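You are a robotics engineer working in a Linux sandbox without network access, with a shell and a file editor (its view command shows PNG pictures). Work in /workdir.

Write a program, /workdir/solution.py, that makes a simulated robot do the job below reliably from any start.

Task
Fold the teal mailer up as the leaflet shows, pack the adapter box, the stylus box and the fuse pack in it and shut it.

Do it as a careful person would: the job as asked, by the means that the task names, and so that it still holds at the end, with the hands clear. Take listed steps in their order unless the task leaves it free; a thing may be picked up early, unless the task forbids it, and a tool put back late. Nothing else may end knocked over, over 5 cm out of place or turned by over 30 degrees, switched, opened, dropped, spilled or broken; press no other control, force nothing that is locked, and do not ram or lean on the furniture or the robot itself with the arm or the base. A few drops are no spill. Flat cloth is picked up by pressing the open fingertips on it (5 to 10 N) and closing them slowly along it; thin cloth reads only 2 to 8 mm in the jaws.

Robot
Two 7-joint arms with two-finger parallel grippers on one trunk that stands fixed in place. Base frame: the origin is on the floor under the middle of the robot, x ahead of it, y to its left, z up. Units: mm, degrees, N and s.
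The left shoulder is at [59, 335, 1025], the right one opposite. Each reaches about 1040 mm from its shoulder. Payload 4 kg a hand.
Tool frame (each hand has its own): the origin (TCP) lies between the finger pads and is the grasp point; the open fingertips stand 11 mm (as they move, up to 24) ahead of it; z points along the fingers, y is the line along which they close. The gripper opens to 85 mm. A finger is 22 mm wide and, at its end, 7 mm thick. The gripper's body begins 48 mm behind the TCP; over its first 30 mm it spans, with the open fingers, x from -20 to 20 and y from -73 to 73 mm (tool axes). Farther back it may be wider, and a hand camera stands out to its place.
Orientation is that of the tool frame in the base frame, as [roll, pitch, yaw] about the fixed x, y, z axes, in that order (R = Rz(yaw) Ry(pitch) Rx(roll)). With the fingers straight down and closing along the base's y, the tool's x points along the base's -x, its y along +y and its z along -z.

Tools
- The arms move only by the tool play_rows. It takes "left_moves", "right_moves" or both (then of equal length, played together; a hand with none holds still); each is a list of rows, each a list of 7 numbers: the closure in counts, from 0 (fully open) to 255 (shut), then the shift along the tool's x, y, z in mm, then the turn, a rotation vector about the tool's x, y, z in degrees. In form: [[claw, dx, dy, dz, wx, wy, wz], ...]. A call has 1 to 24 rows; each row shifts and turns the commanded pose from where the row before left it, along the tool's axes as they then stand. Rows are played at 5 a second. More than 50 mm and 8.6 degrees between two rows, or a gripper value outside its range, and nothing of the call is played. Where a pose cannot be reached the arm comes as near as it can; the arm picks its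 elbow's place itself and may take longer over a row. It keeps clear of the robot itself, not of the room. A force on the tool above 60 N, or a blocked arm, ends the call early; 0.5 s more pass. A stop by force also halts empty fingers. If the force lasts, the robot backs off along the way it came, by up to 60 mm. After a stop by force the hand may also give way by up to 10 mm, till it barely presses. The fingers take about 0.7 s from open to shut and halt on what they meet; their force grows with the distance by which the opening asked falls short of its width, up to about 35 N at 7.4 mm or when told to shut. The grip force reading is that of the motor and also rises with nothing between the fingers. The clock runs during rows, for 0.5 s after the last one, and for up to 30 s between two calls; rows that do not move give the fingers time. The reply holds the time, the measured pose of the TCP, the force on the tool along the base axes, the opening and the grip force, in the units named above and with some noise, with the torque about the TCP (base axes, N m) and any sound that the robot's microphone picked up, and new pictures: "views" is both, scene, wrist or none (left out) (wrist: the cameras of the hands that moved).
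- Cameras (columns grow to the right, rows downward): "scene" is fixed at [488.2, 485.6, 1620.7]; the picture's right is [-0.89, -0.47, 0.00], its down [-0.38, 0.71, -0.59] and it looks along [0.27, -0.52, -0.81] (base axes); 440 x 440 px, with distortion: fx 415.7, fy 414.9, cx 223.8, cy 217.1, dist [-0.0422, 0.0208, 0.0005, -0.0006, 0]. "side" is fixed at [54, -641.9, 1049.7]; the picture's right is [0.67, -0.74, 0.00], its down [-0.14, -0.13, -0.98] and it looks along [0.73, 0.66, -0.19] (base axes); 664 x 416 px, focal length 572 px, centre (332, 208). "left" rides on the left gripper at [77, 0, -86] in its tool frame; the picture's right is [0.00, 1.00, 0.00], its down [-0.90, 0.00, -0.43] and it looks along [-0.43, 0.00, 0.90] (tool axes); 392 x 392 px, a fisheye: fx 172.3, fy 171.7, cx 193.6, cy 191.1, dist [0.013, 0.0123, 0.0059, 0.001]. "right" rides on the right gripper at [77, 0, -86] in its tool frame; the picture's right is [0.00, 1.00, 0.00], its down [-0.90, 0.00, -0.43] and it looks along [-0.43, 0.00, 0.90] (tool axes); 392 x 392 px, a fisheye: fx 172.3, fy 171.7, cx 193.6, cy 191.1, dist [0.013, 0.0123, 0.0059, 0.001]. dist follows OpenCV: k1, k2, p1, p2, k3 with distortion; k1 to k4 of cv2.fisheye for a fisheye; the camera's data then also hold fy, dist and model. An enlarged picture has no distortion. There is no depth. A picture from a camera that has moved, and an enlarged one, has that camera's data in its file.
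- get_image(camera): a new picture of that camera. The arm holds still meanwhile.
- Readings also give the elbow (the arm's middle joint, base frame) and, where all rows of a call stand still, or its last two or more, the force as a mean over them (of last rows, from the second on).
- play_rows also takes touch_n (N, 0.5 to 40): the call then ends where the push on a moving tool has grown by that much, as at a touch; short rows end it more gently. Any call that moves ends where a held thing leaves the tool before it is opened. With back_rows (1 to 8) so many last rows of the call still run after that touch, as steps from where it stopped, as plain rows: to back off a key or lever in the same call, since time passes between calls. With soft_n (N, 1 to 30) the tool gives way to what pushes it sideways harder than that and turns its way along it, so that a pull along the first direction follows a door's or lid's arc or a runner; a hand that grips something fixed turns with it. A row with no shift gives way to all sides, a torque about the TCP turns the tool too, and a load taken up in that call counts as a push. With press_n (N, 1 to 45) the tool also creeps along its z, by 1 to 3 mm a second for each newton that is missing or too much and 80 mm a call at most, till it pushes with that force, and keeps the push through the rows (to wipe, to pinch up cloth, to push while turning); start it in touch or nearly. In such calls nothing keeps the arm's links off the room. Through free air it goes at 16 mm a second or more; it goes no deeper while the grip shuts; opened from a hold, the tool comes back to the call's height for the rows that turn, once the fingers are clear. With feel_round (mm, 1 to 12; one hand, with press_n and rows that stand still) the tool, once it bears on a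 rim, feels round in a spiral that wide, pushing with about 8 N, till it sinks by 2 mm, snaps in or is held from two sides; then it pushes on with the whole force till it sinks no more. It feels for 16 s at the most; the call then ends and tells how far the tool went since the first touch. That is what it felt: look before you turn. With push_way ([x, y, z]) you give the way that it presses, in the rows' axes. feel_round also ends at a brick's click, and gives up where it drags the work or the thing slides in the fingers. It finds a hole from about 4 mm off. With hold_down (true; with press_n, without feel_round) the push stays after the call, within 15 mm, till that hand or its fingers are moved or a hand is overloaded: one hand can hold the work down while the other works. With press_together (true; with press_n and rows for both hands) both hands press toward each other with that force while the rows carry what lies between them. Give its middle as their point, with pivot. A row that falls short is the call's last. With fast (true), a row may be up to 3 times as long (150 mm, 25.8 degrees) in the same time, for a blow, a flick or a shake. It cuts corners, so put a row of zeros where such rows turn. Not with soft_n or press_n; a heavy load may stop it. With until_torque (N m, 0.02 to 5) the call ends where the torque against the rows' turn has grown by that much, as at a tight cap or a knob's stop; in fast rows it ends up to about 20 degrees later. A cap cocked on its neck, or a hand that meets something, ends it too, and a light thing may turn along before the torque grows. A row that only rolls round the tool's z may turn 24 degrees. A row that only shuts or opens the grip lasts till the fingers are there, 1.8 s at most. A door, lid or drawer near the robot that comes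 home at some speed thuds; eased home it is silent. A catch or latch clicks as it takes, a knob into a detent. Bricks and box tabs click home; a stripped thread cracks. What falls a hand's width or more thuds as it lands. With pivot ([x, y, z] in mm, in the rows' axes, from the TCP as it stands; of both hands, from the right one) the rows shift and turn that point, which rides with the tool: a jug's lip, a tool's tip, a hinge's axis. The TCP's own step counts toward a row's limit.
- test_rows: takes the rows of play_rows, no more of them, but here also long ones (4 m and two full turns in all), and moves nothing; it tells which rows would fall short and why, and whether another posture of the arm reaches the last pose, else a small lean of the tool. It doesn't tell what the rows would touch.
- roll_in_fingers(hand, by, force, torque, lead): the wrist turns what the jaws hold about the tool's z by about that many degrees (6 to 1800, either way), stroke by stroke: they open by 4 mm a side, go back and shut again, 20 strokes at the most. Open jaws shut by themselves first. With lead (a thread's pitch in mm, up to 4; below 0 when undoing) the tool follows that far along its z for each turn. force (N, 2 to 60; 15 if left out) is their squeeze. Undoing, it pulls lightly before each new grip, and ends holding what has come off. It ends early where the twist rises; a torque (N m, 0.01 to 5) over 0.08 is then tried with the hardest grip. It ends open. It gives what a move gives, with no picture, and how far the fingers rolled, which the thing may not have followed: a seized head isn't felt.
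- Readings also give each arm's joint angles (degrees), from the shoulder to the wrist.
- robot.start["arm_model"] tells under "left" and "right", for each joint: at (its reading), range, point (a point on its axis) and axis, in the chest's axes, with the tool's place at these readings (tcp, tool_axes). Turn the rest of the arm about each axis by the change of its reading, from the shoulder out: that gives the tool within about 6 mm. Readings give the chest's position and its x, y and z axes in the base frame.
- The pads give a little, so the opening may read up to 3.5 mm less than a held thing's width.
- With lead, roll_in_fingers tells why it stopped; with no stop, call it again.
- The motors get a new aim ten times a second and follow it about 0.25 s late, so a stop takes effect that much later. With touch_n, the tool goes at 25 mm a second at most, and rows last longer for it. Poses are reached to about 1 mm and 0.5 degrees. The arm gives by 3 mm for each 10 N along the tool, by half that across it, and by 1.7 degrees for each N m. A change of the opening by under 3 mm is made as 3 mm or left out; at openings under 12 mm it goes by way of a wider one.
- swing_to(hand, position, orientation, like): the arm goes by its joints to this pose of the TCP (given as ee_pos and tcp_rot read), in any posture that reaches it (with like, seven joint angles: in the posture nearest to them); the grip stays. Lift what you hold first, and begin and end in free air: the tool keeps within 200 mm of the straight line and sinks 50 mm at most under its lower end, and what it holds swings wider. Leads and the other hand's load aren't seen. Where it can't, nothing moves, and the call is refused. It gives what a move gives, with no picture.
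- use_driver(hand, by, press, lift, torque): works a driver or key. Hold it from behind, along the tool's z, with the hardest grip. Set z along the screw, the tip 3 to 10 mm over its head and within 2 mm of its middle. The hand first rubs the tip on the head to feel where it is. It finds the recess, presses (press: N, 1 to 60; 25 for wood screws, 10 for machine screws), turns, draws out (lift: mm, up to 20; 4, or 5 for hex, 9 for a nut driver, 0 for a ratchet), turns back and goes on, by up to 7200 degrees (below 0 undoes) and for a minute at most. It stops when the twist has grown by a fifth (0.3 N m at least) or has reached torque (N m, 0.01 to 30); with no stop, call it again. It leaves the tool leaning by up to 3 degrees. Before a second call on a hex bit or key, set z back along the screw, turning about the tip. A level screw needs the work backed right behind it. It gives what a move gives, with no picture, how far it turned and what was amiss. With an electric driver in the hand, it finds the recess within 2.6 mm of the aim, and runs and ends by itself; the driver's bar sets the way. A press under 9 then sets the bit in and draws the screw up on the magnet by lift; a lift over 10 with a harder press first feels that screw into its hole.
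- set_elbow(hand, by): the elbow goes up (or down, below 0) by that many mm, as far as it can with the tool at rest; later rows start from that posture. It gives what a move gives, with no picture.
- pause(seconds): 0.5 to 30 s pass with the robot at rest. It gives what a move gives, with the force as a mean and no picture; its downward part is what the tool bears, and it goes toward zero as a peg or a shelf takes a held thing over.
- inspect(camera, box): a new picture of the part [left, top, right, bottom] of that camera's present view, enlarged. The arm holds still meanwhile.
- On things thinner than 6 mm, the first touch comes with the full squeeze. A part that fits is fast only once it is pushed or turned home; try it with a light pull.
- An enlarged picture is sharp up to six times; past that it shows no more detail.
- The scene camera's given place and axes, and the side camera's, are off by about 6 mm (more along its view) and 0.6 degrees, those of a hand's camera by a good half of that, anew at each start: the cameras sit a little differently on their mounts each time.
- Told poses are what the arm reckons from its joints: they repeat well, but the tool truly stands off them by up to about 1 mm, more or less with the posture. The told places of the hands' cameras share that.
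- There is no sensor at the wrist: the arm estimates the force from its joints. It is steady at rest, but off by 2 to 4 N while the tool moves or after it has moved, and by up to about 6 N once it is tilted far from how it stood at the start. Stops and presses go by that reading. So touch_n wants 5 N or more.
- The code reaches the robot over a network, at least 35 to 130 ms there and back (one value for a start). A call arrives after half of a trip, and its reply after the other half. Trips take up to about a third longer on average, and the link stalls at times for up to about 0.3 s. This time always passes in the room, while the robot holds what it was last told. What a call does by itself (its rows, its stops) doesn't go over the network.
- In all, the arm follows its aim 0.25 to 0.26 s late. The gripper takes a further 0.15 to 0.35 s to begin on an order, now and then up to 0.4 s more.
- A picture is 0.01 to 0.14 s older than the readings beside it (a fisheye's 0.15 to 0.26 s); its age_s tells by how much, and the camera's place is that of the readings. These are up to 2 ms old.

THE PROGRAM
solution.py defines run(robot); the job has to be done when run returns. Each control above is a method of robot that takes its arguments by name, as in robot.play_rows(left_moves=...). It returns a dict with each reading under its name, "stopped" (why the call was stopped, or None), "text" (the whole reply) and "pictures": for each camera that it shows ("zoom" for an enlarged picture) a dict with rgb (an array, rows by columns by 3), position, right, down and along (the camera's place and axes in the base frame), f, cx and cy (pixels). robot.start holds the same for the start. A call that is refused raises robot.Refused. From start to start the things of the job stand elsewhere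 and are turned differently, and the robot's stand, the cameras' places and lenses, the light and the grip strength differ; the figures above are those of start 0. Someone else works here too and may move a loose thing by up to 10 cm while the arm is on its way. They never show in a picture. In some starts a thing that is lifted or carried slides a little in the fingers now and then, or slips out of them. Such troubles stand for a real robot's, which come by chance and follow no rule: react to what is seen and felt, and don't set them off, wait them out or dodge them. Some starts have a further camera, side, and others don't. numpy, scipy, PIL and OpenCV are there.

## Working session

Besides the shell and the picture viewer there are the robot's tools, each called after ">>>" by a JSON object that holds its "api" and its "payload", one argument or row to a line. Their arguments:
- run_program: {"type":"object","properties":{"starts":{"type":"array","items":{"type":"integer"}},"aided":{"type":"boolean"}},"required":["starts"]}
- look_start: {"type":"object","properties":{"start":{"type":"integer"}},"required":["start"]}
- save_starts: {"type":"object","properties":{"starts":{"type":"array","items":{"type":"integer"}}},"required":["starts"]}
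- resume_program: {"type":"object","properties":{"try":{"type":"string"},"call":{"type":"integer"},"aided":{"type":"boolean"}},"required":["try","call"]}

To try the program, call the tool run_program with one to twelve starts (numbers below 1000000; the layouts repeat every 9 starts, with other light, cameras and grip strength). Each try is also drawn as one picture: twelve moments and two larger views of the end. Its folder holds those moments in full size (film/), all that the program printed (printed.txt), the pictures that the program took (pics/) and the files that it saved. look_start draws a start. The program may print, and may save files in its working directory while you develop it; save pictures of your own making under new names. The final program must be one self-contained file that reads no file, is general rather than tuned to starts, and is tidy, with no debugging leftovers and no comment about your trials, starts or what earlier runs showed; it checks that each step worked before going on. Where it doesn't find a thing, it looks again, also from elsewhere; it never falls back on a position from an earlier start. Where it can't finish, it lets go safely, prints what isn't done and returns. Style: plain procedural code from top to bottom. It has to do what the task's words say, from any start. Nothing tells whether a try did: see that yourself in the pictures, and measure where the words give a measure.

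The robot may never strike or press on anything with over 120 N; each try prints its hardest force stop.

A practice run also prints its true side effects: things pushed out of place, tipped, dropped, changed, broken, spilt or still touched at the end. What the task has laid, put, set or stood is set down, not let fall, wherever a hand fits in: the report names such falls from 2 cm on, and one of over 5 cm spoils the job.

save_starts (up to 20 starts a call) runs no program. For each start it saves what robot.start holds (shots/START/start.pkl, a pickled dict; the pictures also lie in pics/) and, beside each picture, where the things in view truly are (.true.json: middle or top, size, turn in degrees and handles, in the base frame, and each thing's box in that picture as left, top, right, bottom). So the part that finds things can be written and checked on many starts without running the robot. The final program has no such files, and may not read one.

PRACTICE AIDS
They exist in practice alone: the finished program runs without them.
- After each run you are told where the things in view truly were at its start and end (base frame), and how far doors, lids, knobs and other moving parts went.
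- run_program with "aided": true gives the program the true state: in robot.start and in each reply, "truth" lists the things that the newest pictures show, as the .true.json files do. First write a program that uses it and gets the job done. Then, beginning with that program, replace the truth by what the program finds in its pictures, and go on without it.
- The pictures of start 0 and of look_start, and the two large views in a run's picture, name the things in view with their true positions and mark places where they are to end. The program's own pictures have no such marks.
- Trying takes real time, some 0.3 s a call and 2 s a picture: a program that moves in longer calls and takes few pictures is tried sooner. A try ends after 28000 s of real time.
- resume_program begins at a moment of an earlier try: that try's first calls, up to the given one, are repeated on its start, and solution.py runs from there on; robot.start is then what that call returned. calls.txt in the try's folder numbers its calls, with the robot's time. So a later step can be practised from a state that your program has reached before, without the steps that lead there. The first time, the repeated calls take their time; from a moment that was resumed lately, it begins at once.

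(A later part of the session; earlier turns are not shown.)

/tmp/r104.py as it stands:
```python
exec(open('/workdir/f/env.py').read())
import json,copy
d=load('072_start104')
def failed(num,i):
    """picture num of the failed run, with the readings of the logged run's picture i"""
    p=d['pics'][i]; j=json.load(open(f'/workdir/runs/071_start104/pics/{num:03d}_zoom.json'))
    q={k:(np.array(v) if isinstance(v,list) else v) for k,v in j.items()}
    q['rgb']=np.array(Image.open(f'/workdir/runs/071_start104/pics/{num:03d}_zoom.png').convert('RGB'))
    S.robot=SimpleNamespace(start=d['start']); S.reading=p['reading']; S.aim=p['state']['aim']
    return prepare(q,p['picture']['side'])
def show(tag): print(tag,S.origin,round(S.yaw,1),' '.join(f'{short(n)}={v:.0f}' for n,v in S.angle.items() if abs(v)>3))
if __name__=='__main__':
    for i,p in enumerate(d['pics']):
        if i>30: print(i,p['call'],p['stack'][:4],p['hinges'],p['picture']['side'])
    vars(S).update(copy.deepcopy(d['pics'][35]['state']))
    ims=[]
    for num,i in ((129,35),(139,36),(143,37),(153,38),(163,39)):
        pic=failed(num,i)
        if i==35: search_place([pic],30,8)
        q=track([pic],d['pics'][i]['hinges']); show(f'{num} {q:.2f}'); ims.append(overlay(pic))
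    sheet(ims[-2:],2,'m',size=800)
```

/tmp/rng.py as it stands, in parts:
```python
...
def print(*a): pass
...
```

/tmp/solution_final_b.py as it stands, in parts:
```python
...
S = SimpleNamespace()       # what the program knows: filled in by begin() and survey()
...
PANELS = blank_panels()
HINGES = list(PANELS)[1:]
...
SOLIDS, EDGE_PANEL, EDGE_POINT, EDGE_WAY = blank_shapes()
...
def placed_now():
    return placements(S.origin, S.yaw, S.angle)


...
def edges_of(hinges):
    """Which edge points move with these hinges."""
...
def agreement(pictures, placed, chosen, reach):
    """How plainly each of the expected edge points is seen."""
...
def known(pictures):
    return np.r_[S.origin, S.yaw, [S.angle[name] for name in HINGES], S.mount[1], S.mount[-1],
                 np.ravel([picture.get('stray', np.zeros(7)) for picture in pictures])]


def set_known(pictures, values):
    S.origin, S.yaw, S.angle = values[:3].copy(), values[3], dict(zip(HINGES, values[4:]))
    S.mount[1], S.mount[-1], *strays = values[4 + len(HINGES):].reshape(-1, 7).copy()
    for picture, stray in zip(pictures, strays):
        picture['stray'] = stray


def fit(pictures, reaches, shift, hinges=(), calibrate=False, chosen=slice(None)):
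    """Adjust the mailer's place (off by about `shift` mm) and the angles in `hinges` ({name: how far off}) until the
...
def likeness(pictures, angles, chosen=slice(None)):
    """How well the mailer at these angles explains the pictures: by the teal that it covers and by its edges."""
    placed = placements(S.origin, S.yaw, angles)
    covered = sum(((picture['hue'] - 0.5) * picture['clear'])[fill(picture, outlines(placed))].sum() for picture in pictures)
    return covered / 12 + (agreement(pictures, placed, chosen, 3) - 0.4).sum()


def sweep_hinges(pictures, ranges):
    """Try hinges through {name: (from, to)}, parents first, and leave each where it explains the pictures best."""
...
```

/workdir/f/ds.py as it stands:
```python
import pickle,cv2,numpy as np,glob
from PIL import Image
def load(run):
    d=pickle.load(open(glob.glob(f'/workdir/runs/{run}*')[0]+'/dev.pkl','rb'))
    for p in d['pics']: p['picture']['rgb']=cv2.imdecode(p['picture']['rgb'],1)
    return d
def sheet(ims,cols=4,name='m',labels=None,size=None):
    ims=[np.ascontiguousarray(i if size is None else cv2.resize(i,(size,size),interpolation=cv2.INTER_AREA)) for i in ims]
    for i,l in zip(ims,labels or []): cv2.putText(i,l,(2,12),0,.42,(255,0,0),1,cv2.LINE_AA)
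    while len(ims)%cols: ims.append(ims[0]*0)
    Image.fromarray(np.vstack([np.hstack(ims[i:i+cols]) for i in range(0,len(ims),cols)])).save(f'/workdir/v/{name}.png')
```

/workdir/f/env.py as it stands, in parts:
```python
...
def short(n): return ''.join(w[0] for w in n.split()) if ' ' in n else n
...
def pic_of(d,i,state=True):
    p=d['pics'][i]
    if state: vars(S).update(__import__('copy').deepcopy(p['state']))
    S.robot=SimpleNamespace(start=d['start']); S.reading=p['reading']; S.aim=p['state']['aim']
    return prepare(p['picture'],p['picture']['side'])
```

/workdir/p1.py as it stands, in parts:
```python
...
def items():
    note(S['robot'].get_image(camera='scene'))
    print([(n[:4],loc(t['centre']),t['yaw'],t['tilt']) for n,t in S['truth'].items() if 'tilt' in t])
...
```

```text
truly, parts that move: teal mailer right front ear turns from 90 (shut) to 0 (open) degrees: -0 at the start, -27 to 166.9 on the way, 89.4 at the end; teal mailer left front ear turns from 90 (shut) to 0 (open) degrees: -0 at the start, -27 to 165.3 on the way, 89.4 at the end; teal mailer left inner wall turns from 90 (shut) to 0 (open) degrees: -0 at the start, -0 to 134.8 on the way, 87.4 at the end; teal mailer left wall top turns from 90 (shut) to 0 (open) degrees: -0 at the start, -0 to 94.2 on the way, 92 at the end; teal mailer front wall turns from 90 (shut) to 0 (open) degrees: 0 at the start, 0 to 147.9 on the way, 89.2 at the end; teal mailer right wall top turns from 90 (shut) to 0 (open) degrees: -0 at the start, -0 to 94.4 on the way, 91.4 at the end; teal mailer right outer wall turns from 90 (shut) to 0 (open) degrees: -0 at the start, -0.2 to 90.4 on the way, 89.6 at the end; teal mailer left outer wall turns from 90 (shut) to 0 (open) degrees: -0 at the start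, -0.1 to 90.5 on the way, 89.6 at the end
Stopped while trying to pack the fuse pack: stopped in row 4 (right hand): the held thing left the tool; the commanded pose is now the measured one
The mailer is folded, packed and shut.

start 211: the program ran to its end; ended at 1078 s after 437 calls; force stops 0; side effects: none; picture: runs/074_start211/film.png
truly, at the start (base frame, mm): teal mailer middle [612.0, 43.0, 741.0], turned -80.0 degrees; adapter box middle [686.0, 265.0, 748.0], turned -105.0 degrees; teal mailer inside top [616.0, 43.0, 743.0], turned -80.0 degrees; stylus box middle [774.0, 273.0, 748.0], turned -94.0 degrees; fuse pack middle [736.0, -339.0, 748.0], turned -124.0 degrees; teal mailer right front ear middle [551.0, -82.0, 741.0], turned to -0.0 degrees (shut 90.0, open 0.0); teal mailer right wall top middle [639.0, -115.0, 741.0], turned to -0.0 degrees (shut 90.0, open 0.0); teal mailer right inner wall middle [645.0, -148.0, 741.0], turned to -0.0 degrees (shut 90.0, open 0.0); teal mailer right outer wall middle [633.0, -81.0, 741.0], turned to -0.0 degrees (shut 90.0, open 0.0); teal mailer front wall middle [530.0, 29.0, 741.0], turned to 0.0 degrees (shut 90.0, open 0.0); teal mailer right back ear middle [711.0, -54.0, 741.0], turned to 0.0 degrees (shut 90.0, open 0.0); teal mailer left inner wall middle [579.0, 234.0, 741.0], turned to -0.0 degrees (shut 90.0, open 0.0); teal mailer left wall top middle [585.0, 200.0, 741.0], turned to -0.0 degrees (shut 90.0, open 0.0); teal mailer left front ear middle [512.0, 140.0, 741.0], turned to -0.0 degrees (shut 90.0, open 0.0); teal mailer left outer wall middle [591.0, 166.0, 741.0], turned to -0.0 degrees (shut 90.0, open 0.0); teal mailer back wall middle [694.0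, 57.0, 741.0], turned to -0.0 degrees (shut 90.0, open 0.0)
truly, at the end (base frame, mm): teal mailer middle [594.0, 55.0, 741.0], turned -88.0 degrees; adapter box middle [603.0, 109.0, 751.0], turned -1.0 degrees; teal mailer inside top [598.0, 55.0, 743.0], turned -88.0 degrees; stylus box middle [603.0, 2.0, 751.0], turned 3.0 degrees; fuse pack middle [603.0, 55.0, 751.0], turned -178.0 degrees; teal mailer left wall top middle [591.0, 145.0, 804.0], turned to 91.3 degrees (shut 90.0, open 0.0); teal mailer right wall top middle [597.0, -35.0, 804.0], turned to 92.0 degrees (shut 90.0, open 0.0); teal mailer left lid wing middle [593.0, 137.0, 780.0], turned to 89.4 degrees (shut 90.0, open 0.0); teal mailer left outer wall middle [591.0, 148.0, 773.0], turned to 89.6 degrees (shut 90.0, open 0.0); teal mailer right lid wing middle [598.0, -27.0, 780.0], turned to 89.0 degrees (shut 90.0, open 0.0); teal mailer right outer wall middle [597.0, -39.0, 773.0], turned to 89.6 degrees (shut 90.0, open 0.0); teal mailer left inner wall middle [591.0, 141.0, 774.0], turned to 88.0 degrees (shut 90.0, open 0.0); teal mailer left front ear middle [562.0, 144.0, 772.0], turned to 89.4 degrees (shut 90.0, open 0.0); teal mailer right inner wall middle [596.0, -31.0, 774.0], turned to 87.3 degrees (shut 90.0, open 0.0); teal mailer right front ear middle [567.0, -36.0, 772.0], turned to 89.4 degrees (shut 90.0, open 0.0); teal mailer left back ear middle [619.0, 146.0, 771.0], turned to 89.5 degrees (shut 90.0, open 0.0)
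truly, parts that move: teal mailer right front ear turns from 90 (shut) to 0 (open) degrees: -0 at the start, -27.4 to 164.8 on the way, 89.4 at the end; teal mailer right wall top turns from 90 (shut) to 0 (open) degrees: -0 at the start, -0 to 93.6 on the way, 92 at the end; teal mailer right inner wall turns from 90 (shut) to 0 (open) degrees: -0 at the start, -0 to 135.6 on the way, 87.3 at the end; teal mailer right outer wall turns from 90 (shut) to 0 (open) degrees: -0 at the start, -0.2 to 90.5 on the way, 89.6 at the end; teal mailer front wall turns from 90 (shut) to 0 (open) degrees: 0 at the start, 0 to 148.1 on the way, 89.3 at the end; teal mailer right back ear turns from 90 (shut) to 0 (open) degrees: 0 at the start, -29.8 to 155.8 on the way, 89.5 at the end; teal mailer left inner wall turns from 90 (shut) to 0 (open) degrees: -0 at the start, -0 to 134.8 on the way, 88 at the end; teal mailer left wall top turns from 90 (shut) to 0 (open) degrees: -0 at the start, -0 to 93.4 on the way, 91.3 at the end
The mailer is folded, packed and shut.
```

View /workdir/runs/074_start201/film.png

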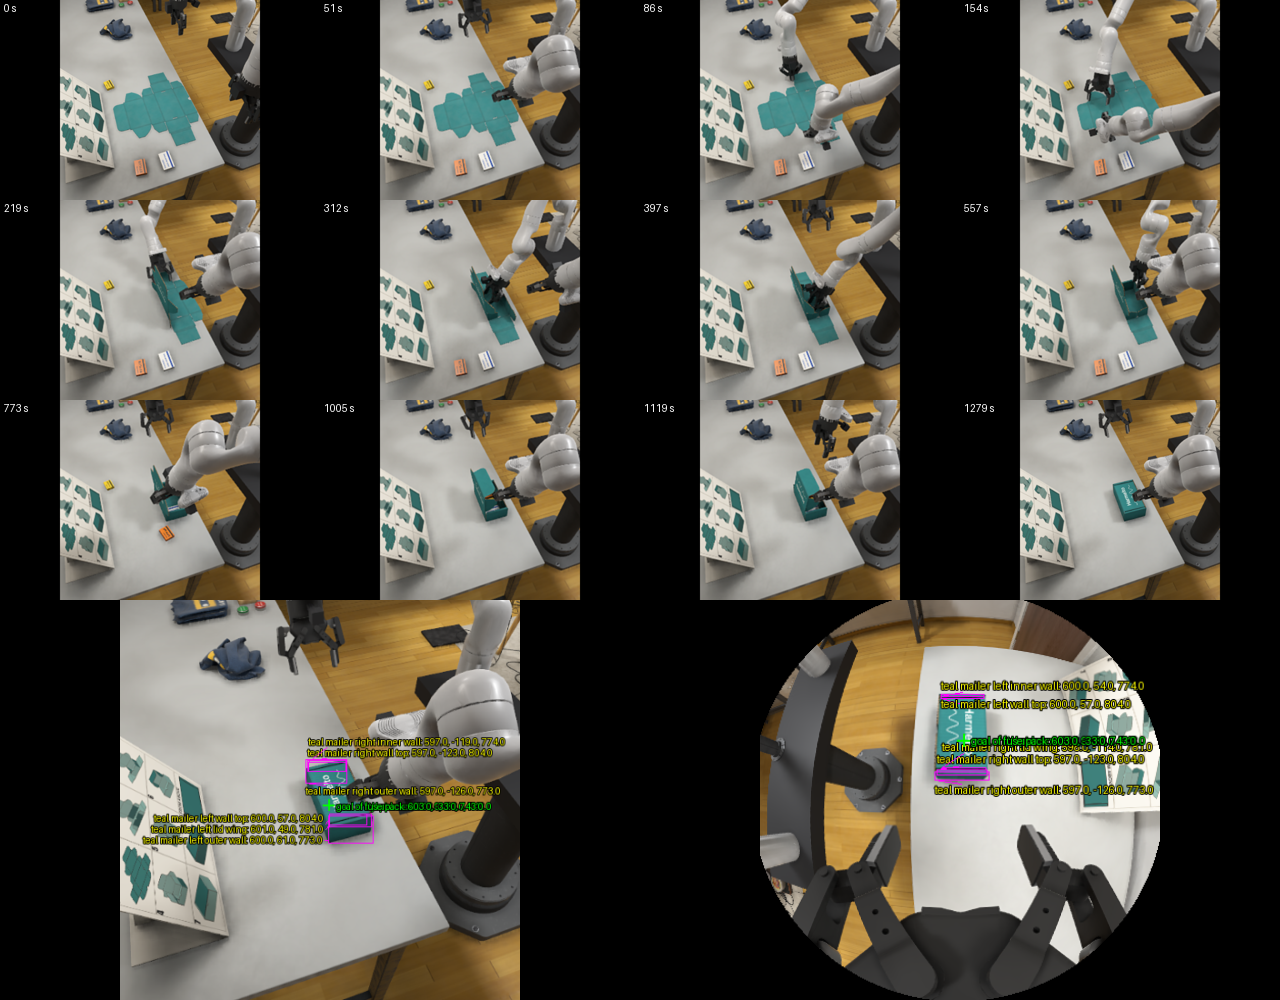

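```bash
cd /workdir; mkdir -p /tmp/ctx12; cp f/*.py /tmp/ctx12/; ls runs/074_start210 runs/074_start210/film; cat runs/074_start210/printed.txt
```

```text
runs/074_start210:
calls.txt
film
film.png
pics
printed.txt
solution.py

runs/074_start210/film:
00_0s.png
01_41s.png
02_100s.png
03_139s.png
04_176s.png
05_250s.png
06_316s.png
07_460s.png
08_571s.png
09_706s.png
10_979s.png
11_1083s.png
Stopped while trying to pack the fuse pack: stopped in row 4 (right hand): the held thing left the tool; the commanded pose is now the measured one
The mailer is folded, packed and shut.
```

```bash
cd /workdir; ls runs/074_start200/pics | tail -6; python3 - <<'E'
import glob
from PIL import Image, ImageDraw
ds=sorted(glob.glob('runs/074_start*'))
W=Image.new('RGB',(6*260,4*260))
for k,d in enumerate(ds):
    ps=sorted(glob.glob(d+'/pics/*.png'))[-2:]
    for j,p in enumerate(ps):
        im=Image.open(p).convert('RGB').resize((260,260)); ImageDraw.Draw(im).text((3,3),d[-3:],fill='red')
        W.paste(im,(((k%3)*2+j)*260,(k//3)*260))
W.save('v/end074.png')
E
```

```text
452_right.json
452_right.png
453_zoom.json
453_zoom.png
454_zoom.json
454_zoom.png
```

View /workdir/v/end074.png

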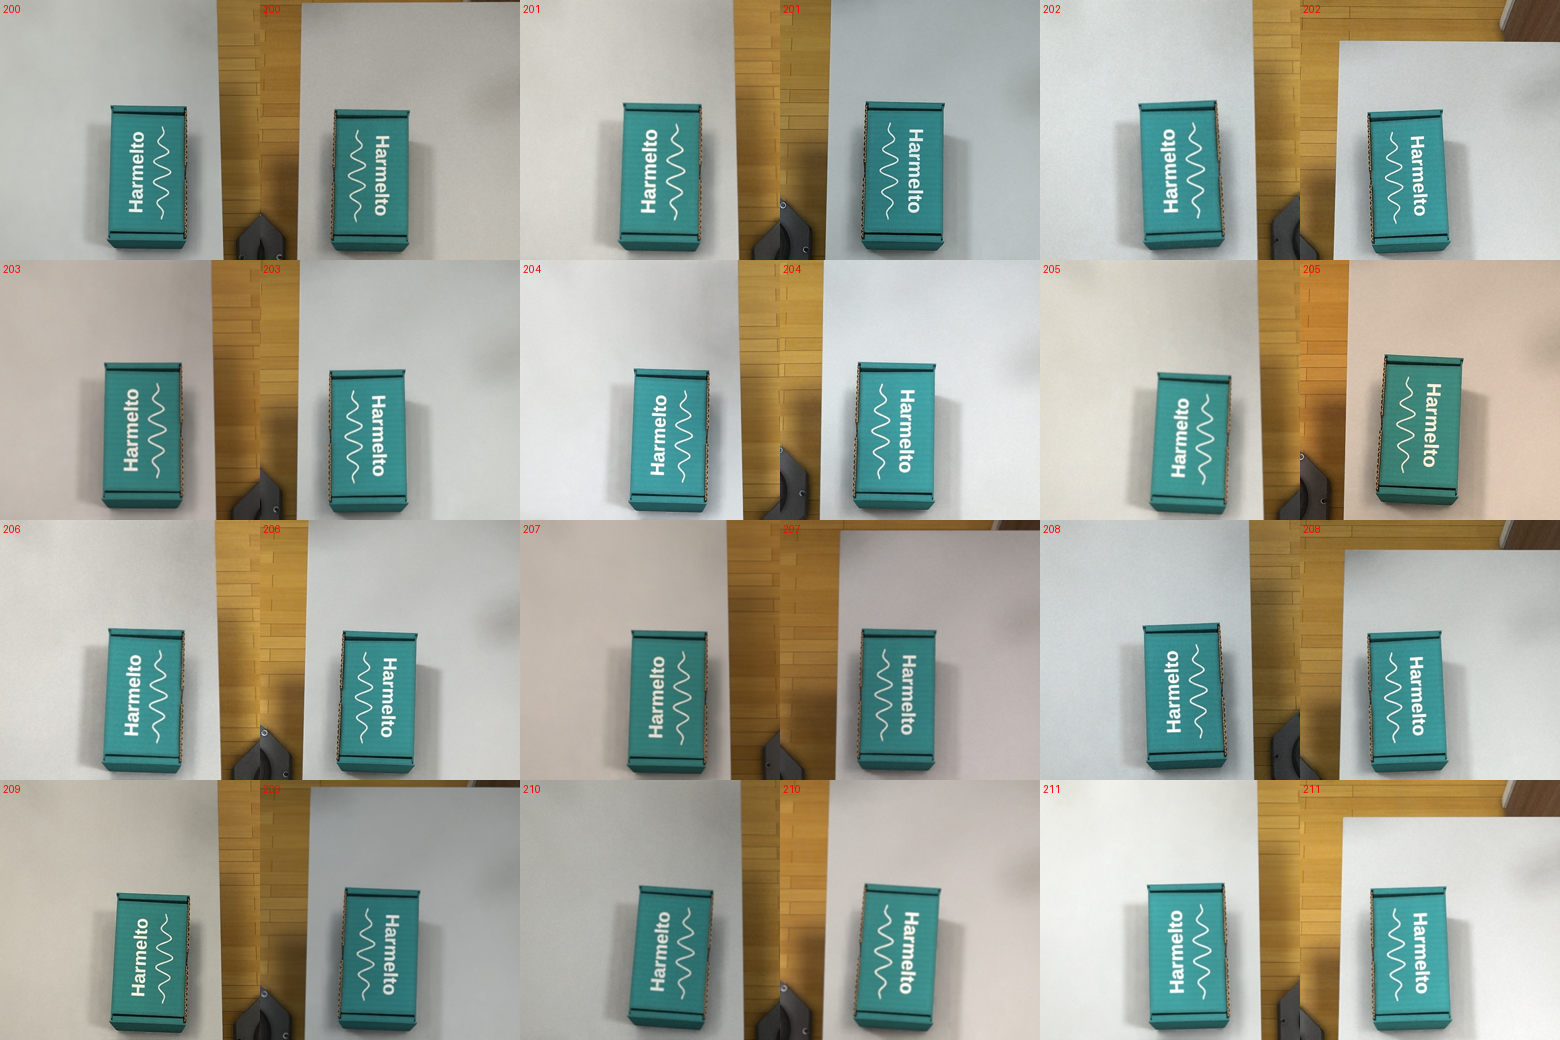

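```bash
cd /workdir; echo "## nominal"; awk '/=== lock the/{f=1} f' runs/072_start111/log.txt | grep -v "take_pic\|watch\|rise\|track\|see_mailer" | cut -c1-170 | head -24; echo "## 073 111 before"; grep -n "===\|look at\|WEAK" runs/073_start111/log.txt | sed -n '/back wall/,/lock the/p' | cut -c1-200 | uniq -f 12 | head -50
```

```text
## nominal
=== lock the right side wall (call 183)
#184 499s swing swing_directly:270 r 0,-259,284 F 0,1,-3 w85 | 
#185 502s play_ roll_side:1321 r 0,-225,26 F 1,0,-2 w0 | rwt=3 riw=31
#186 505s play_ roll_side:1322 r 1,-120,112 F 0,2,0 w58 | rwt=12 row=70 riw=54
#187 508s play_ roll_side:1323 r 4,-86,82 F -3,0,-2 w46 | row=90 riw=82
#188 511s play_ roll_side:1324 r 10,-85,54 F -1,-1,2 w32 | rwt=9 riw=136
#189 513s play_ roll_side:1325 r 12,-88,52 F -2,1,-6 w21 | rwt=29 riw=132
#190 515s play_ roll_side:1326 r 12,-90,57 F 0,5,-3 w14 | rwt=43 riw=128
#191 518s play_ roll_side:1327 r 18,-92,40 F -5,2,7 w11 | rwt=58 riw=122
#192 519s play_ roll_side:1330 r 19,-92,35 F -3,1,14 w10 | rwt=72 riw=109
#193 521s play_ roll_side:1330 r 19,-92,34 F -5,0,20 w11 | rwt=80 riw=101
#194 522s play_ roll_side:1330 r 19,-92,34 F -8,0,27 w10 <heard=click> | bw=88
#195 524s play_ roll_side:1330 r 19,-92,34 F -4,1,-2 w10 STOP row 2 (right hand): the held thing left the tool; the commanded  | rwt=88 riw=92
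#196 524s play_ roll_side:1330 r 19,-92,33 F -9,-4,35 w10 | rwt=92 riw=88
#197 527s play_ roll_side:1336 r -21,-89,88 F -1,1,-1 w29 | 
#199 536s swing swing_directly:270 r -8,-190,290 F 1,1,-3 w29 | 
   look at [587.9 -29.3 739.2] -0.3 err [-1.1  2.7] -0.3 tilt 0 | rfe=89 rwt=91 row=90 riw=88(86) lfe=89 fw=88 rbe=89 lbe=88(91) llw=30 bw=88
=== flatten the left lid wing (call 201)
#202 541s play_ release:983 l -1,44,51 F -2,1,1 w0 | 
#204 551s swing swing_directly:270 l -12,190,289 F -3,1,-2 w0 | 
#206 556s swing swing_directly:270 r -68,-56,285 F 1,1,-1 w85 | 
#207 558s play_ hold:967 r -68,-55,185 F 0,1,-2 w40 | 
   look at [587.2 -29.3 739.2] -0.1 err [-0.8  1.7] -0.1 tilt 0 | rfe=89 rwt=91 row=90 riw=88 lfe=88 fw=88 rbe=89 lbe=88(91) llw=30 bw=88
#209 560s play_ hold:971 r -56,-55,93 F 0,1,-2 w40 | 
## 073 111 before
116:=== fold the back wall (call 85)
129:   look at [578.2 -24.9 739.2] 0.3 err [0.2 2.1] 0.3 tilt 0 | rwt=2(-0) llw=31 bw=64
141:   look at [578.8 -25.  739.2] 0.2 err [-0.2  1. ] 0.2 tilt 0 | rwt=2(-0) rbe=-15 lbe=-15 llw=31 bw=88
142:=== fold the front wall (call 105)
154:   look at [580.4 -24.9 739.2] -0.0 err [0.4 1.1] -0.0 tilt 0 | rwt=2(-0) fw=56 rbe=-15 lbe=-15 llw=31 bw=88
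165:   look at [583.2 -24.7 739.2] -0.6 err [0.2 2.3] 0.4 tilt 0 | rfe=-13 rwt=2(-0) lfe=-12 fw=87 rbe=-15 lbe=-15 llw=31 bw=87
166:=== fold the left back ear (call 123)
177:   look at [581.7 -25.2 739.2] -0.7 err [-0.3  1.8] 0.3 tilt 0 | rfe=-13 lfe=-12 fw=87 rbe=-15 lbe=-15 llw=31 bw=87
194:   look at [582.8 -24.9 739.2] -0.4 err [-0.2  1.1] -0.4 tilt 0 | rfe=-13 lfe=-12 fw=87 rbe=-15 lbe=54(56) llw=31 bw=88
205:   look at [583.4 -24.5 739.2] -0.3 err [-0.6  1.5] -0.3 tilt 0 | rfe=-12 lfe=-12 fw=87 rbe=-15 lbe=88(90) llw=30 bw=85
206:=== fold the left front ear (call 153)
217:   look at [584.2 -23.7 739.2] -0.2 err [0.2 2.3] -0.2 tilt 0 | rfe=-12 lfe=70 fw=83 rbe=-15 lbe=88(90) llw=30 bw=85
227:   look at [585.1 -23.2 739.2] -0.2 err [0.1 1.8] -0.2 tilt 0 | rfe=-12 lfe=86 fw=86 rbe=-15 lbe=88(91) llw=30 bw=85
228:=== fold the right back ear (call 169)
239:   look at [583.9 -24.4 739.2] -0.3 err [-0.1  0.6] -0.3 tilt 0 | rfe=-12 lfe=86 fw=86 rbe=-15 lbe=88(91) llw=30 bw=85
256:   look at [585.9 -25.3 739.2] -0.6 err [-0.1  0.7] -0.6 tilt 0 | rfe=-12 lfe=86 fw=86 rbe=74(87) lbe=88(91) llw=30 bw=86
257:=== fold the right front ear (call 190)
268:   look at [587.  -26.5 739.2] -0.8 err [-0.   0.5] 0.2 tilt 0 | rfe=74(88) lfe=86 fw=83 rbe=74(87) lbe=88(91) llw=30 bw=86
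269:=== lift the right side panel (call 198)
279:   look at [586.3 -25.8 739.2] -0.7 err [-0.7  1.2] 0.3 tilt 0 | rfe=74(87) lfe=86 fw=83 rbe=74(87) lbe=87(91) llw=30 bw=86
285:   look at [586.5 -26.  739.2] -0.7 err [-0.5  1. ] 0.3 tilt 0 | rfe=74(87) lfe=86 fw=83 rbe=74(87) lbe=87(91) llw=30 bw=86
296:   look at [588.8 -26.4 739.2] -1.1 err [-0.2  1.6] -0.1 tilt 0 | rfe=74(76) riw=25 lfe=86 fw=83 rbe=74(87) lbe=87(91) llw=30 bw=86
297:=== lock the right side wall (call 219)
```

```bash
cd /workdir; cat f/env.py; cat f/dry.py | head -60; ls -d runs/0[6-7]* | tr '\n' ' '; ls /tmp/*.py | tr '\n' ' '; nproc
```

```text
import sys,time; sys.path.insert(0,'/workdir/f')
from ds import *
exec(''.join(open('/workdir/f/'+n).read() for n in ('a_core.py','b_see.py','c_steps.py')))
np.set_printoptions(precision=1,suppress=True,linewidth=200)
def tpose(p):
    m=p['truth']['teal mailer']; return np.array([*m['centre'][:2],740.]),wrap(m['yaw']+90,180)
def tang(p): return {**{n:0. for n in HINGES},**{n:t['now'] for n,t in p['truth'].items() if 'now' in t}}
def short(n): return ''.join(w[0] for w in n.split()) if ' ' in n else n
def old(d,i):
    """prepare a picture of run 063"""
    q=d['pics'][i]['picture']; S.reading={}; S.robot=SimpleNamespace(start=d['start']); S.aim={}
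    for s,(p,R,g) in q['hands'].items():
        S.aim[s]=(p,R,g)
        S.reading.update({HAND[s]+'_ee_pos':p,HAND[s]+'_tcp_rot':Rotation.from_matrix(R).as_euler('xyz',degrees=True),HAND[s]+'_grip_width':g})
        w=p-309*R[:,2]; sh=np.array([59,335*s,1025]); S.reading[HAND[s]+'_elbow']=(w+sh)/2+[0,80*s,200]
    return prepare(q,q['side'])
def overlay(pic,k=2,reach=2):
    im=cv2.resize(pic['rgb'],None,fx=k,fy=k,interpolation=cv2.INTER_CUBIC)
    n,p,w,st=expected_edges(pic,placed_now(),slice(None)); off,pl=find_edges(pic,p,st,reach)
    for (x,y),o,q in zip(project(pic,p),off,pl):
        cv2.circle(im,(int(((x+.5)*k-.5)*16),int(((y+.5)*k-.5)*16)),24,(255,255,0) if q>.4 else (255,0,0),-1,cv2.LINE_AA,4)
    return im
def tfine(truth):
    """pose of the flat blank from all rounded truth points"""
    loc={'front wall':[(-83,0),(-51.5,0)],'back wall':[(83,0),(51.5,0)]}
    for s in SIDES:
        for n,c,pv in (('outer wall',125.25,93.5),('wall top',160,156.5),('inner wall',193.75,163.5)): loc[f'{HAND[s]} {n}']=[(0,s*c),(0,s*pv)]
    A=[(0,0)];B=[truth['teal mailer']['centre'][:2]]
    for n,(c,pv) in loc.items():
        if n in truth: A+=[c,pv];B+=[truth[n]['centre'][:2],truth[n]['pivot'][:2]]
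    A=np.array(A,float);B=np.array(B,float)
    r=least_squares(lambda x:(A@turn(UP,x[2])[:2,:2].T+x[:2]-B).ravel(),[600,0,0])
    return np.r_[r.x[:2],740],r.x[2],np.abs(r.fun).max()
def calibrated(run):
    import os
    d=load(run); S.mount={s:np.zeros(7) for s in SIDES}; S.angle={n:0. for n in HINGES}; S.locked=set()
    T=tfine(d['pics'][1]['truth']); S.origin,S.yaw=T[0]+[3,3,0],T[1]+1
    pics=[old(d,i) for i in (1,3,5,7,10,11)]
    fit(pics,(10,5,3,2),50,calibrate=True)
    for p in pics[-2:]: S.mount[p['side']]+=p['stray']
    dz=739.5-S.origin[2]; S.origin[2]+=dz
    for p in pics[-2:]: S.mount[p['side']][:3]+=dz*UP@p['tool']
    return d

def pic_of(d,i,state=True):
    p=d['pics'][i]
    if state: vars(S).update(__import__('copy').deepcopy(p['state']))
    S.robot=SimpleNamespace(start=d['start']); S.reading=p['reading']; S.aim=p['state']['aim']
    return prepare(p['picture'],p['picture']['side'])
# kinematic dry run: python3 dry.py layout [y x]
import sys,pickle,numpy as np,builtins,time,json,glob
F='/workdir/f/'
exec(''.join(open(F+n).read() for n in ('a_core.py','b_see.py','c_steps.py')))
k=int(sys.argv[1]); st=pickle.load(open(f'/workdir/shots/{k}/start.pkl','rb'))
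T={}
for f in glob.glob(f'/workdir/shots/{k}/pics/*.true.json')+glob.glob(f'/workdir/shots/{k+9}/pics/*.true.json'):
    for t in json.load(open(f))['things']: T[t['name']]=t
LIM=np.array([175,126,175,145,175,117,175])
def where():
    f=sys._getframe(2); n=[]
    while f and len(n)<2:
        if f.f_code.co_name not in ('play','move','swing','enter','<lambda>','call','repeat','fold'): n.append(f'{f.f_code.co_name}:{f.f_lineno}')
        f=f.f_back
    return n
class Fake:
    Refused=ZeroDivisionError; start=st; n=0; swings=0; rows=0
    def __init__(s): s.q={h:np.array(st[HAND[h]+'_joint angles'],float) for h in SIDES}; s.w={h:85 for h in SIDES}; s.p={h:(np.array(st[HAND[h]+'_ee_pos']),Rotation.from_euler('xyz',st[HAND[h]+'_tcp_rot'],degrees=True).as_matrix()) for h in SIDES}
    def reply(s):
        s.n+=1; r={'stopped':None,'clock':0}
        for h in s.p: n=HAND[h]; r.update({n+'_ee_pos':s.p[h][0],n+'_tcp_rot':Rotation.from_matrix(s.p[h][1]).as_euler('xyz',degrees=True),n+'_ft_force':[0,0,10],n+'_grip_width':max(3,s.w[h]+7.5 if s.w[h]<80 else 85),n+'_joint angles':s.q[h]})
        return r
    def pause(s,**k): return s.reply()
    def swing_to(s,hand,position,orientation,like):
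        h=1 if hand=='left' else -1; s.swings+=1
        s.q[h]=np.array(like); s.p[h]=(np.array(position),Rotation.from_euler('xyz',orientation,degrees=True).as_matrix()); return s.reply()
    def play_rows(s,**k):
        for h in SIDES:
            worst=(99,)
            for r in k.get(HAND[h]+'_moves',[]):
                assert np.linalg.norm(r[1:4])<=50 and np.linalg.norm(r[4:])<=8.6; s.rows+=1
                p,R=s.p[h]; s.p[h]=(p+R@np.array(r[1:4]),R@Rotation.from_rotvec(np.radians(r[4:7])).as_matrix()); s.w[h]=85-r[0]/3
                s.q[h],e=follow(h,s.q[h],s.p[h],3); worst=min(worst,(min((LIM-np.abs(s.q[h])).min(),s.q[h][3])-e*1e3,np.round(s.q[h]).astype(int).tolist()))
            if worst[0]<10: print('  tight',where(),HAND[h],round(worst[0]),worst[1])
        return s.reply()
def survey():
    m=T['teal mailer']; S.origin=np.array([*m['centre'][:2],740.]); S.yaw=wrap(m['yaw']+90,180); S.angle={n:0. for n in PANELS}
    for view in VIEWS: look_from(view)
    watch_all()
    S.item={n:(np.array(T[n]['centre'])-[0,0,8.],T[n]['yaw']) for n in ITEMS}; S.edge=np.array([530. if k==0 else 479.5,0,740]); S.edge_yaw=0
def set_table_height(z): pass
def see_mailer(sides,h): S.angle.update(h); S.heard.append('click'); return True
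_push=push_square
def push_square():
    _push(); e=square_way()[2]; S.origin=np.array([S.edge[0]+e-55.4,S.origin[1]+1.5*S.yaw,740]); S.yaw=0.
    if len(sys.argv)>2: S.origin[1]=float(sys.argv[2]); S.origin[0]=float(sys.argv[3]); S.edge[0]=S.origin[0]-96
    print('squared',S.origin)
def see_item(*a,**k): return True
def is_bare(p,shape,own): return shape[0][1]<310
def take_picture(*a): pass
if len(sys.argv)>4:
    exec(open(F+'c_steps.py').read().split('def fold_box')[1].split('# ------')[0].join(['def fold_box','']).replace('-1 if S.origin[1] >= 0 else 1',sys.argv[4]))
    def make_room(z): pass
    def pack(n): pass
_rel=relocate
def relocate(name,spot,yaw,via=()): print('relocate',name,S.item[name][0],'->',spot.round()); _rel(name,spot,yaw,via)
_pick=pick_up
def pick_up(s,name,az,lean,w,d): print('  pick',name,round(wrap(az)),lean,w); return _pick(s,name,az,lean,w,d)
robot=Fake(); t=time.time(); run(robot); print('layout',k,'calls',robot.n,'swings',robot.swings,'rows',robot.rows,round(time.time()-t))
runs/060_start22 runs/061_start1 runs/062_start22 runs/063_start0 runs/063_start4 runs/063_start6 runs/064_start10 runs/064_start11 runs/064_start12 runs/064_start14 runs/064_start15 runs/064_start16 runs/064_start17 runs/064_start9 runs/065_start18 runs/065_start19 runs/065_start20 runs/065_start21 runs/065_start23 runs/065_start24 runs/065_start25 runs/065_start26 runs/065_start31 runs/066_start32 runs/066_start33 runs/066_start34 runs/066_start35 runs/066_start36 runs/066_start37 runs/066_start38 runs/066_start39 runs/066_start40 runs/066_start41 runs/066_start42 runs/066_start43 runs/067_start33 runs/067_start37 runs/068_start34 runs/069_start34 runs/070_start34 runs/071_start100 runs/071_start101 runs/071_start102 runs/071_start103 runs/071_start104 runs/071_start105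 runs/071_start106 runs/071_start107 runs/071_start108 runs/071_start109 runs/071_start110 runs/071_start111 runs/072_start104 runs/072_start111 runs/073_start104 runs/073_start105 runs/073_start107 runs/073_start108 runs/073_start109 runs/073_start111 runs/074_start200 runs/074_start201 runs/074_start202 runs/074_start203 runs/074_start204 runs/074_start205 runs/074_start206 runs/074_start207 runs/074_start208 runs/074_start209 runs/074_start210 runs/074_start211 /tmp/a.py /tmp/a_core_ctx10.py /tmp/a_core_ctx8.py /tmp/b_see_ctx10.py /tmp/b_see_ctx8.py /tmp/b_see_old.py /tmp/c_steps_ctx10.py /tmp/c_steps_ctx8.py /tmp/dev_ctx8.py /tmp/it.py /tmp/near.py /tmp/r104.py /tmp/r104b.py /tmp/rng.py /tmp/s1.py /tmp/s2.py /tmp/solution_final_a.py /tmp/solution_final_b.py /tmp/st.py /tmp/st2.py /tmp/t1.py /tmp/t10.py /tmp/t11.py /tmp/t2.py /tmp/t3.py /tmp/t4.py /tmp/t5.py /tmp/t6.py /tmp/t7.py /tmp/t8.py /tmp/t9.py 2
```

```bash
cd /workdir; cat f/ds.py; cat /tmp/t11.py | head -50; cat /tmp/r104b.py | head -40
```

```text
import pickle,cv2,numpy as np,glob
from PIL import Image
def load(run):
    d=pickle.load(open(glob.glob(f'/workdir/runs/{run}*')[0]+'/dev.pkl','rb'))
    for p in d['pics']: p['picture']['rgb']=cv2.imdecode(p['picture']['rgb'],1)
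    return d
def sheet(ims,cols=4,name='m',labels=None,size=None):
    ims=[np.ascontiguousarray(i if size is None else cv2.resize(i,(size,size),interpolation=cv2.INTER_AREA)) for i in ims]
    for i,l in zip(ims,labels or []): cv2.putText(i,l,(2,12),0,.42,(255,0,0),1,cv2.LINE_AA)
    while len(ims)%cols: ims.append(ims[0]*0)
    Image.fromarray(np.vstack([np.hstack(ims[i:i+cols]) for i in range(0,len(ims),cols)])).save(f'/workdir/v/{name}.png')
exec(open('/workdir/f/env.py').read())
ims=[]
for k,name in ((15,'adapter box'),(17,'adapter box')):
    d=load(f'064_start{k}'); i=[i for i,p in enumerate(d['pics']) if 'survey' not in p['stack']][5]
    s=side_of(name) if 0 else 1; pic=pic_of(d,i); centre,yaw=S.item[name]
    im=cv2.resize(pic['rgb'],None,fx=2,fy=2,interpolation=cv2.INTER_CUBIC)
    for u in range(-120,181,12):
        for v in range(-120,121,12):
            spot=centre+[u,v,0]; ok=is_bare(pic,(spot,np.add(ITEMS[name],(16,50)),S.yaw+90),outline_of(name))
            cv2.circle(im,tuple(np.round((project(pic,spot)*2+.5)*16).astype(int)),28,(0,200,0) if ok else (255,0,0),-1,cv2.LINE_AA,4)
    ims.append(im[100:550,100:600])
sheet(ims,2)
__name__='x'
exec(open('/tmp/r104.py').read())
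vars(S).update(copy.deepcopy(d['pics'][35]['state']))
for num,i in ((129,35),(139,36),(143,37),(153,38)):
    pic=failed(num,i); q=track([pic],d['pics'][i]['hinges'])
pic=failed(163,39); st=copy.deepcopy({k:v for k,v in vars(S).items() if k!='robot'})
q=track([pic],d['pics'][39]['hinges']); show('163')
k=list(PANELS).index('left front ear')
for a in range(-12,95,6):
    A={**S.angle,'left front ear':a}
    pl=agreement([pic],placements(S.origin,S.yaw,A),EDGE_PANEL==k,1.5)
    print(a,round(likeness([pic],A,edges_of(['left front ear'])),1),round(likeness([pic],A),1),len(pl),(pl>.4).sum(),np.round(pl,1))
S.angle['left front ear']=88
ims=[]
for num,i in ((246,48),(250,49),(259,50),(269,51),(289,52)):
    if num==246:
        S.angle.update({'right outer wall':89.7,'right wall top':93,'right inner wall':86.3,'right back ear':89.3,'right front ear':89.3}); S.locked={'right outer wall','right wall top','right inner wall','right back ear','right front ear'}
    pic=failed(num,i)
    if num==246: search_place([pic],30,8)
    q=track([pic],d['pics'][i]['hinges']); show(f'{num} {q:.2f}'); ims.append(overlay(pic))
sheet(ims[-2:],2,'m',size=800)
```

```bash
cd /workdir; cat > /tmp/ear1.py <<'E'
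exec(open('/workdir/f/env.py').read())
import copy,os
runs=[os.path.basename(r) for r in sorted(glob.glob('/workdir/runs/073*'))+sorted(glob.glob('/workdir/runs/072*'))+sorted(glob.glob('/workdir/runs/066*'))]
out=[]
for run in runs[int(sys.argv[1])::2]:
    d=load(run)
    for i,p in enumerate(d['pics']):
        ex=p['hinges']
        if not ex or not any(n.endswith('ear') and a==88 for n,a in ex.items()): continue
        ear=[n for n in ex if n.endswith('ear')][0]
        if 'teal mailer '+ear not in p['fresh']: fresh='stale'
        else: fresh=''
        pic=pic_of(d,i); pictures=[pic]; expected=ex
        def refine(turned):
            fit(pictures, (5, 3, 2), 3, {name: 4 if name in turned else 1.5 for name in HINGES if name not in S.locked})
            return likeness(pictures, S.angle), known(pictures), S.angle[ear]
        fit(pictures, (8, 4), 3, chosen=~edges_of(expected)); before=known(pictures)
        sweep_hinges(pictures, {name: (min(S.angle[name], angle) - 12, min(max(S.angle[name], angle) + 12, 94)) for name, angle in expected.items()})
        a=refine(expected); set_known(pictures,before); S.angle.update(expected); b=refine(expected)
        k=list(PANELS).index(ear)
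        pl=agreement(pictures,placed_now(),EDGE_PANEL==k,1.5)
        print(run[:3],run[9:],i,short(ear),'true',round(p['truth'][ear]['now']),fresh,'sweep',round(a[2]),'exp',round(b[2]),'diff',round(a[0]-b[0],1),'seen',(pl>.4).sum(),len(pl),flush=True)
E
(python3 /tmp/ear1.py 0 > /tmp/e0.txt &  python3 /tmp/ear1.py 1 > /tmp/e1.txt; wait); cat /tmp/e0.txt /tmp/e1.txt | awk '{t=$6; if (t<82 || ($(NF-7)<82)) print}' ; echo; cat /tmp/e0.txt /tmp/e1.txt | wc -l
```

```text
073 104 40 lbe true 59  sweep 62 exp 88 diff 4.4 seen 0 6
073 104 42 lfe true 52  sweep 49 exp 88 diff 7.6 seen 0 7
073 104 46 rbe true 79  sweep 78 exp 87 diff 2.9 seen 8 12
073 104 47 rfe true 32  sweep 33 exp 88 diff 8.1 seen 0 7
073 107 43 lbe true 56  sweep 58 exp 88 diff 7.2 seen 0 6
073 107 45 lfe true 62  sweep 60 exp 88 diff 7.6 seen 0 7
073 107 49 rbe true 42  sweep 43 exp 88 diff 5.3 seen 2 8
073 107 51 rfe true 52  sweep 53 exp 88 diff 6.2 seen 1 8
073 109 42 rbe true 30  sweep 31 exp 88 diff 4.0 seen 0 6
073 109 44 rfe true 61  sweep 61 exp 88 diff 6.4 seen 1 7
073 109 48 lbe true 74  sweep 76 exp 88 diff 4.2 seen 7 13
073 109 49 lfe true 63  sweep 61 exp 88 diff 9.4 seen 0 10
066 32 38 lbe true 88  sweep 12 exp 90 diff -5.9 seen 6 7
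066 34 39 rfe true 90  sweep 8 exp 91 diff -7.1 seen 7 7
066 36 33 rfe true 91  sweep 8 exp 91 diff -6.9 seen 7 7
066 36 37 lfe true 88  sweep 3 exp 87 diff -8.5 seen 9 9
066 38 43 rfe true 89  sweep 0 exp 91 diff -7.6 seen 7 7
066 40 37 rfe true 88  sweep 8 exp 90 diff -8.0 seen 7 7
066 40 41 lfe true 87  sweep 3 exp 87 diff -7.1 seen 7 7
066 42 44 rfe true 87  sweep 1 exp 89 diff -5.0 seen 7 7
073 105 41 lbe true 31  sweep 33 exp 88 diff 3.4 seen 0 6
073 105 43 lfe true 50  sweep 47 exp 88 diff 5.8 seen 0 7
073 105 47 rbe true 58  sweep 57 exp 88 diff 5.1 seen 0 8
073 105 49 rfe true 34  sweep 2 exp 88 diff -1.0 seen 0 7
073 108 34 rbe true 80  sweep 78 exp 87 diff 3.5 seen 4 7
073 108 35 rfe true 62  sweep 64 exp 88 diff 7.3 seen 1 7
073 108 39 lbe true 79  sweep 82 exp 86 diff 0.2 seen 11 13
073 108 40 lfe true 63  sweep 61 exp 88 diff 7.6 seen 0 7
073 111 38 lbe true 54  sweep 56 exp 88 diff 7.8 seen 0 6
073 111 40 lfe true 70  sweep 68 exp 88 diff 5.8 seen 0 8
073 111 44 rbe true 74  sweep 74 exp 87 diff 3.1 seen 6 12
073 111 45 rfe true 74  sweep 77 exp 88 diff 4.6 seen 4 11
072 111 41 rfe true 88  sweep 0 exp 90 diff -8.0 seen 7 7
066 33 44 rfe true 88  sweep 0 exp 90 diff -4.0 seen 7 7
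066 35 41 lbe true 90  sweep 17 exp 91 diff -4.0 seen 6 6
066 35 46 rfe true 86  sweep 1 exp 89 diff -4.7 seen 7 7
066 37 36 rfe true 89  sweep 8 exp 91 diff -8.3 seen 7 7
066 37 40 lfe true 88  sweep 1 exp 86 diff -7.2 seen 6 7
066 39 39 rfe true 87  sweep 0 exp 89 diff -8.6 seen 12 12
066 41 43 rfe true 90  sweep 1 exp 91 diff -4.2 seen 7 7
066 43 39 lbe true 89  sweep 12 exp 91 diff -6.7 seen 8 9
066 43 44 rfe true 86  sweep 1 exp 89 diff -6.7 seen 7 7

98
```

```bash
cd /workdir; cat /tmp/e0.txt /tmp/e1.txt | awk '{t=$6; if (t>=82 && ($(NF-7)>=82)) print $(NF-3), $6, $(NF-7), $(NF-5)}' | sort -n | tr '\n' ';'
```

```text
-0.9 91 90 90;-0.7 89 89 88;-0.5 87 90 89;-0.5 90 90 90;-0.3 86 89 89;-0.2 86 90 89;-0.2 88 91 90;-0.1 86 89 89;-0.1 87 86 87;-0.1 88 88 88;-0.1 88 90 90;-0.1 88 90 90;-0.1 88 91 91;-0.1 89 89 89;-0.1 90 89 90;-0.0 87 87 87;-0.0 88 88 87;-0.0 88 88 88;-0.0 90 89 89;0.0 87 87 87;0.0 87 89 89;0.0 88 88 88;0.0 89 89 89;0.0 89 89 89;0.0 91 90 90;0.1 87 86 87;0.1 88 87 87;0.1 88 87 87;0.1 89 91 91;0.1 90 89 89;0.2 87 90 90;0.2 88 87 87;0.2 88 90 90;0.3 87 86 87;0.3 87 90 90;0.3 88 90 90;0.3 90 89 89;0.3 90 92 91;0.3 91 90 90;0.3 91 92 92;0.4 87 86 87;0.4 88 90 90;0.5 86 84 86;0.5 87 86 87;0.5 87 86 87;0.5 87 87 87;0.5 88 88 88;0.5 88 92 90;0.5 91 90 89;0.6 87 86 87;0.6 89 91 91;0.7 89 93 91;0.8 88 92 90;0.9 88 86 87;1.0 86 85 86;1.1 90 92 91;
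```

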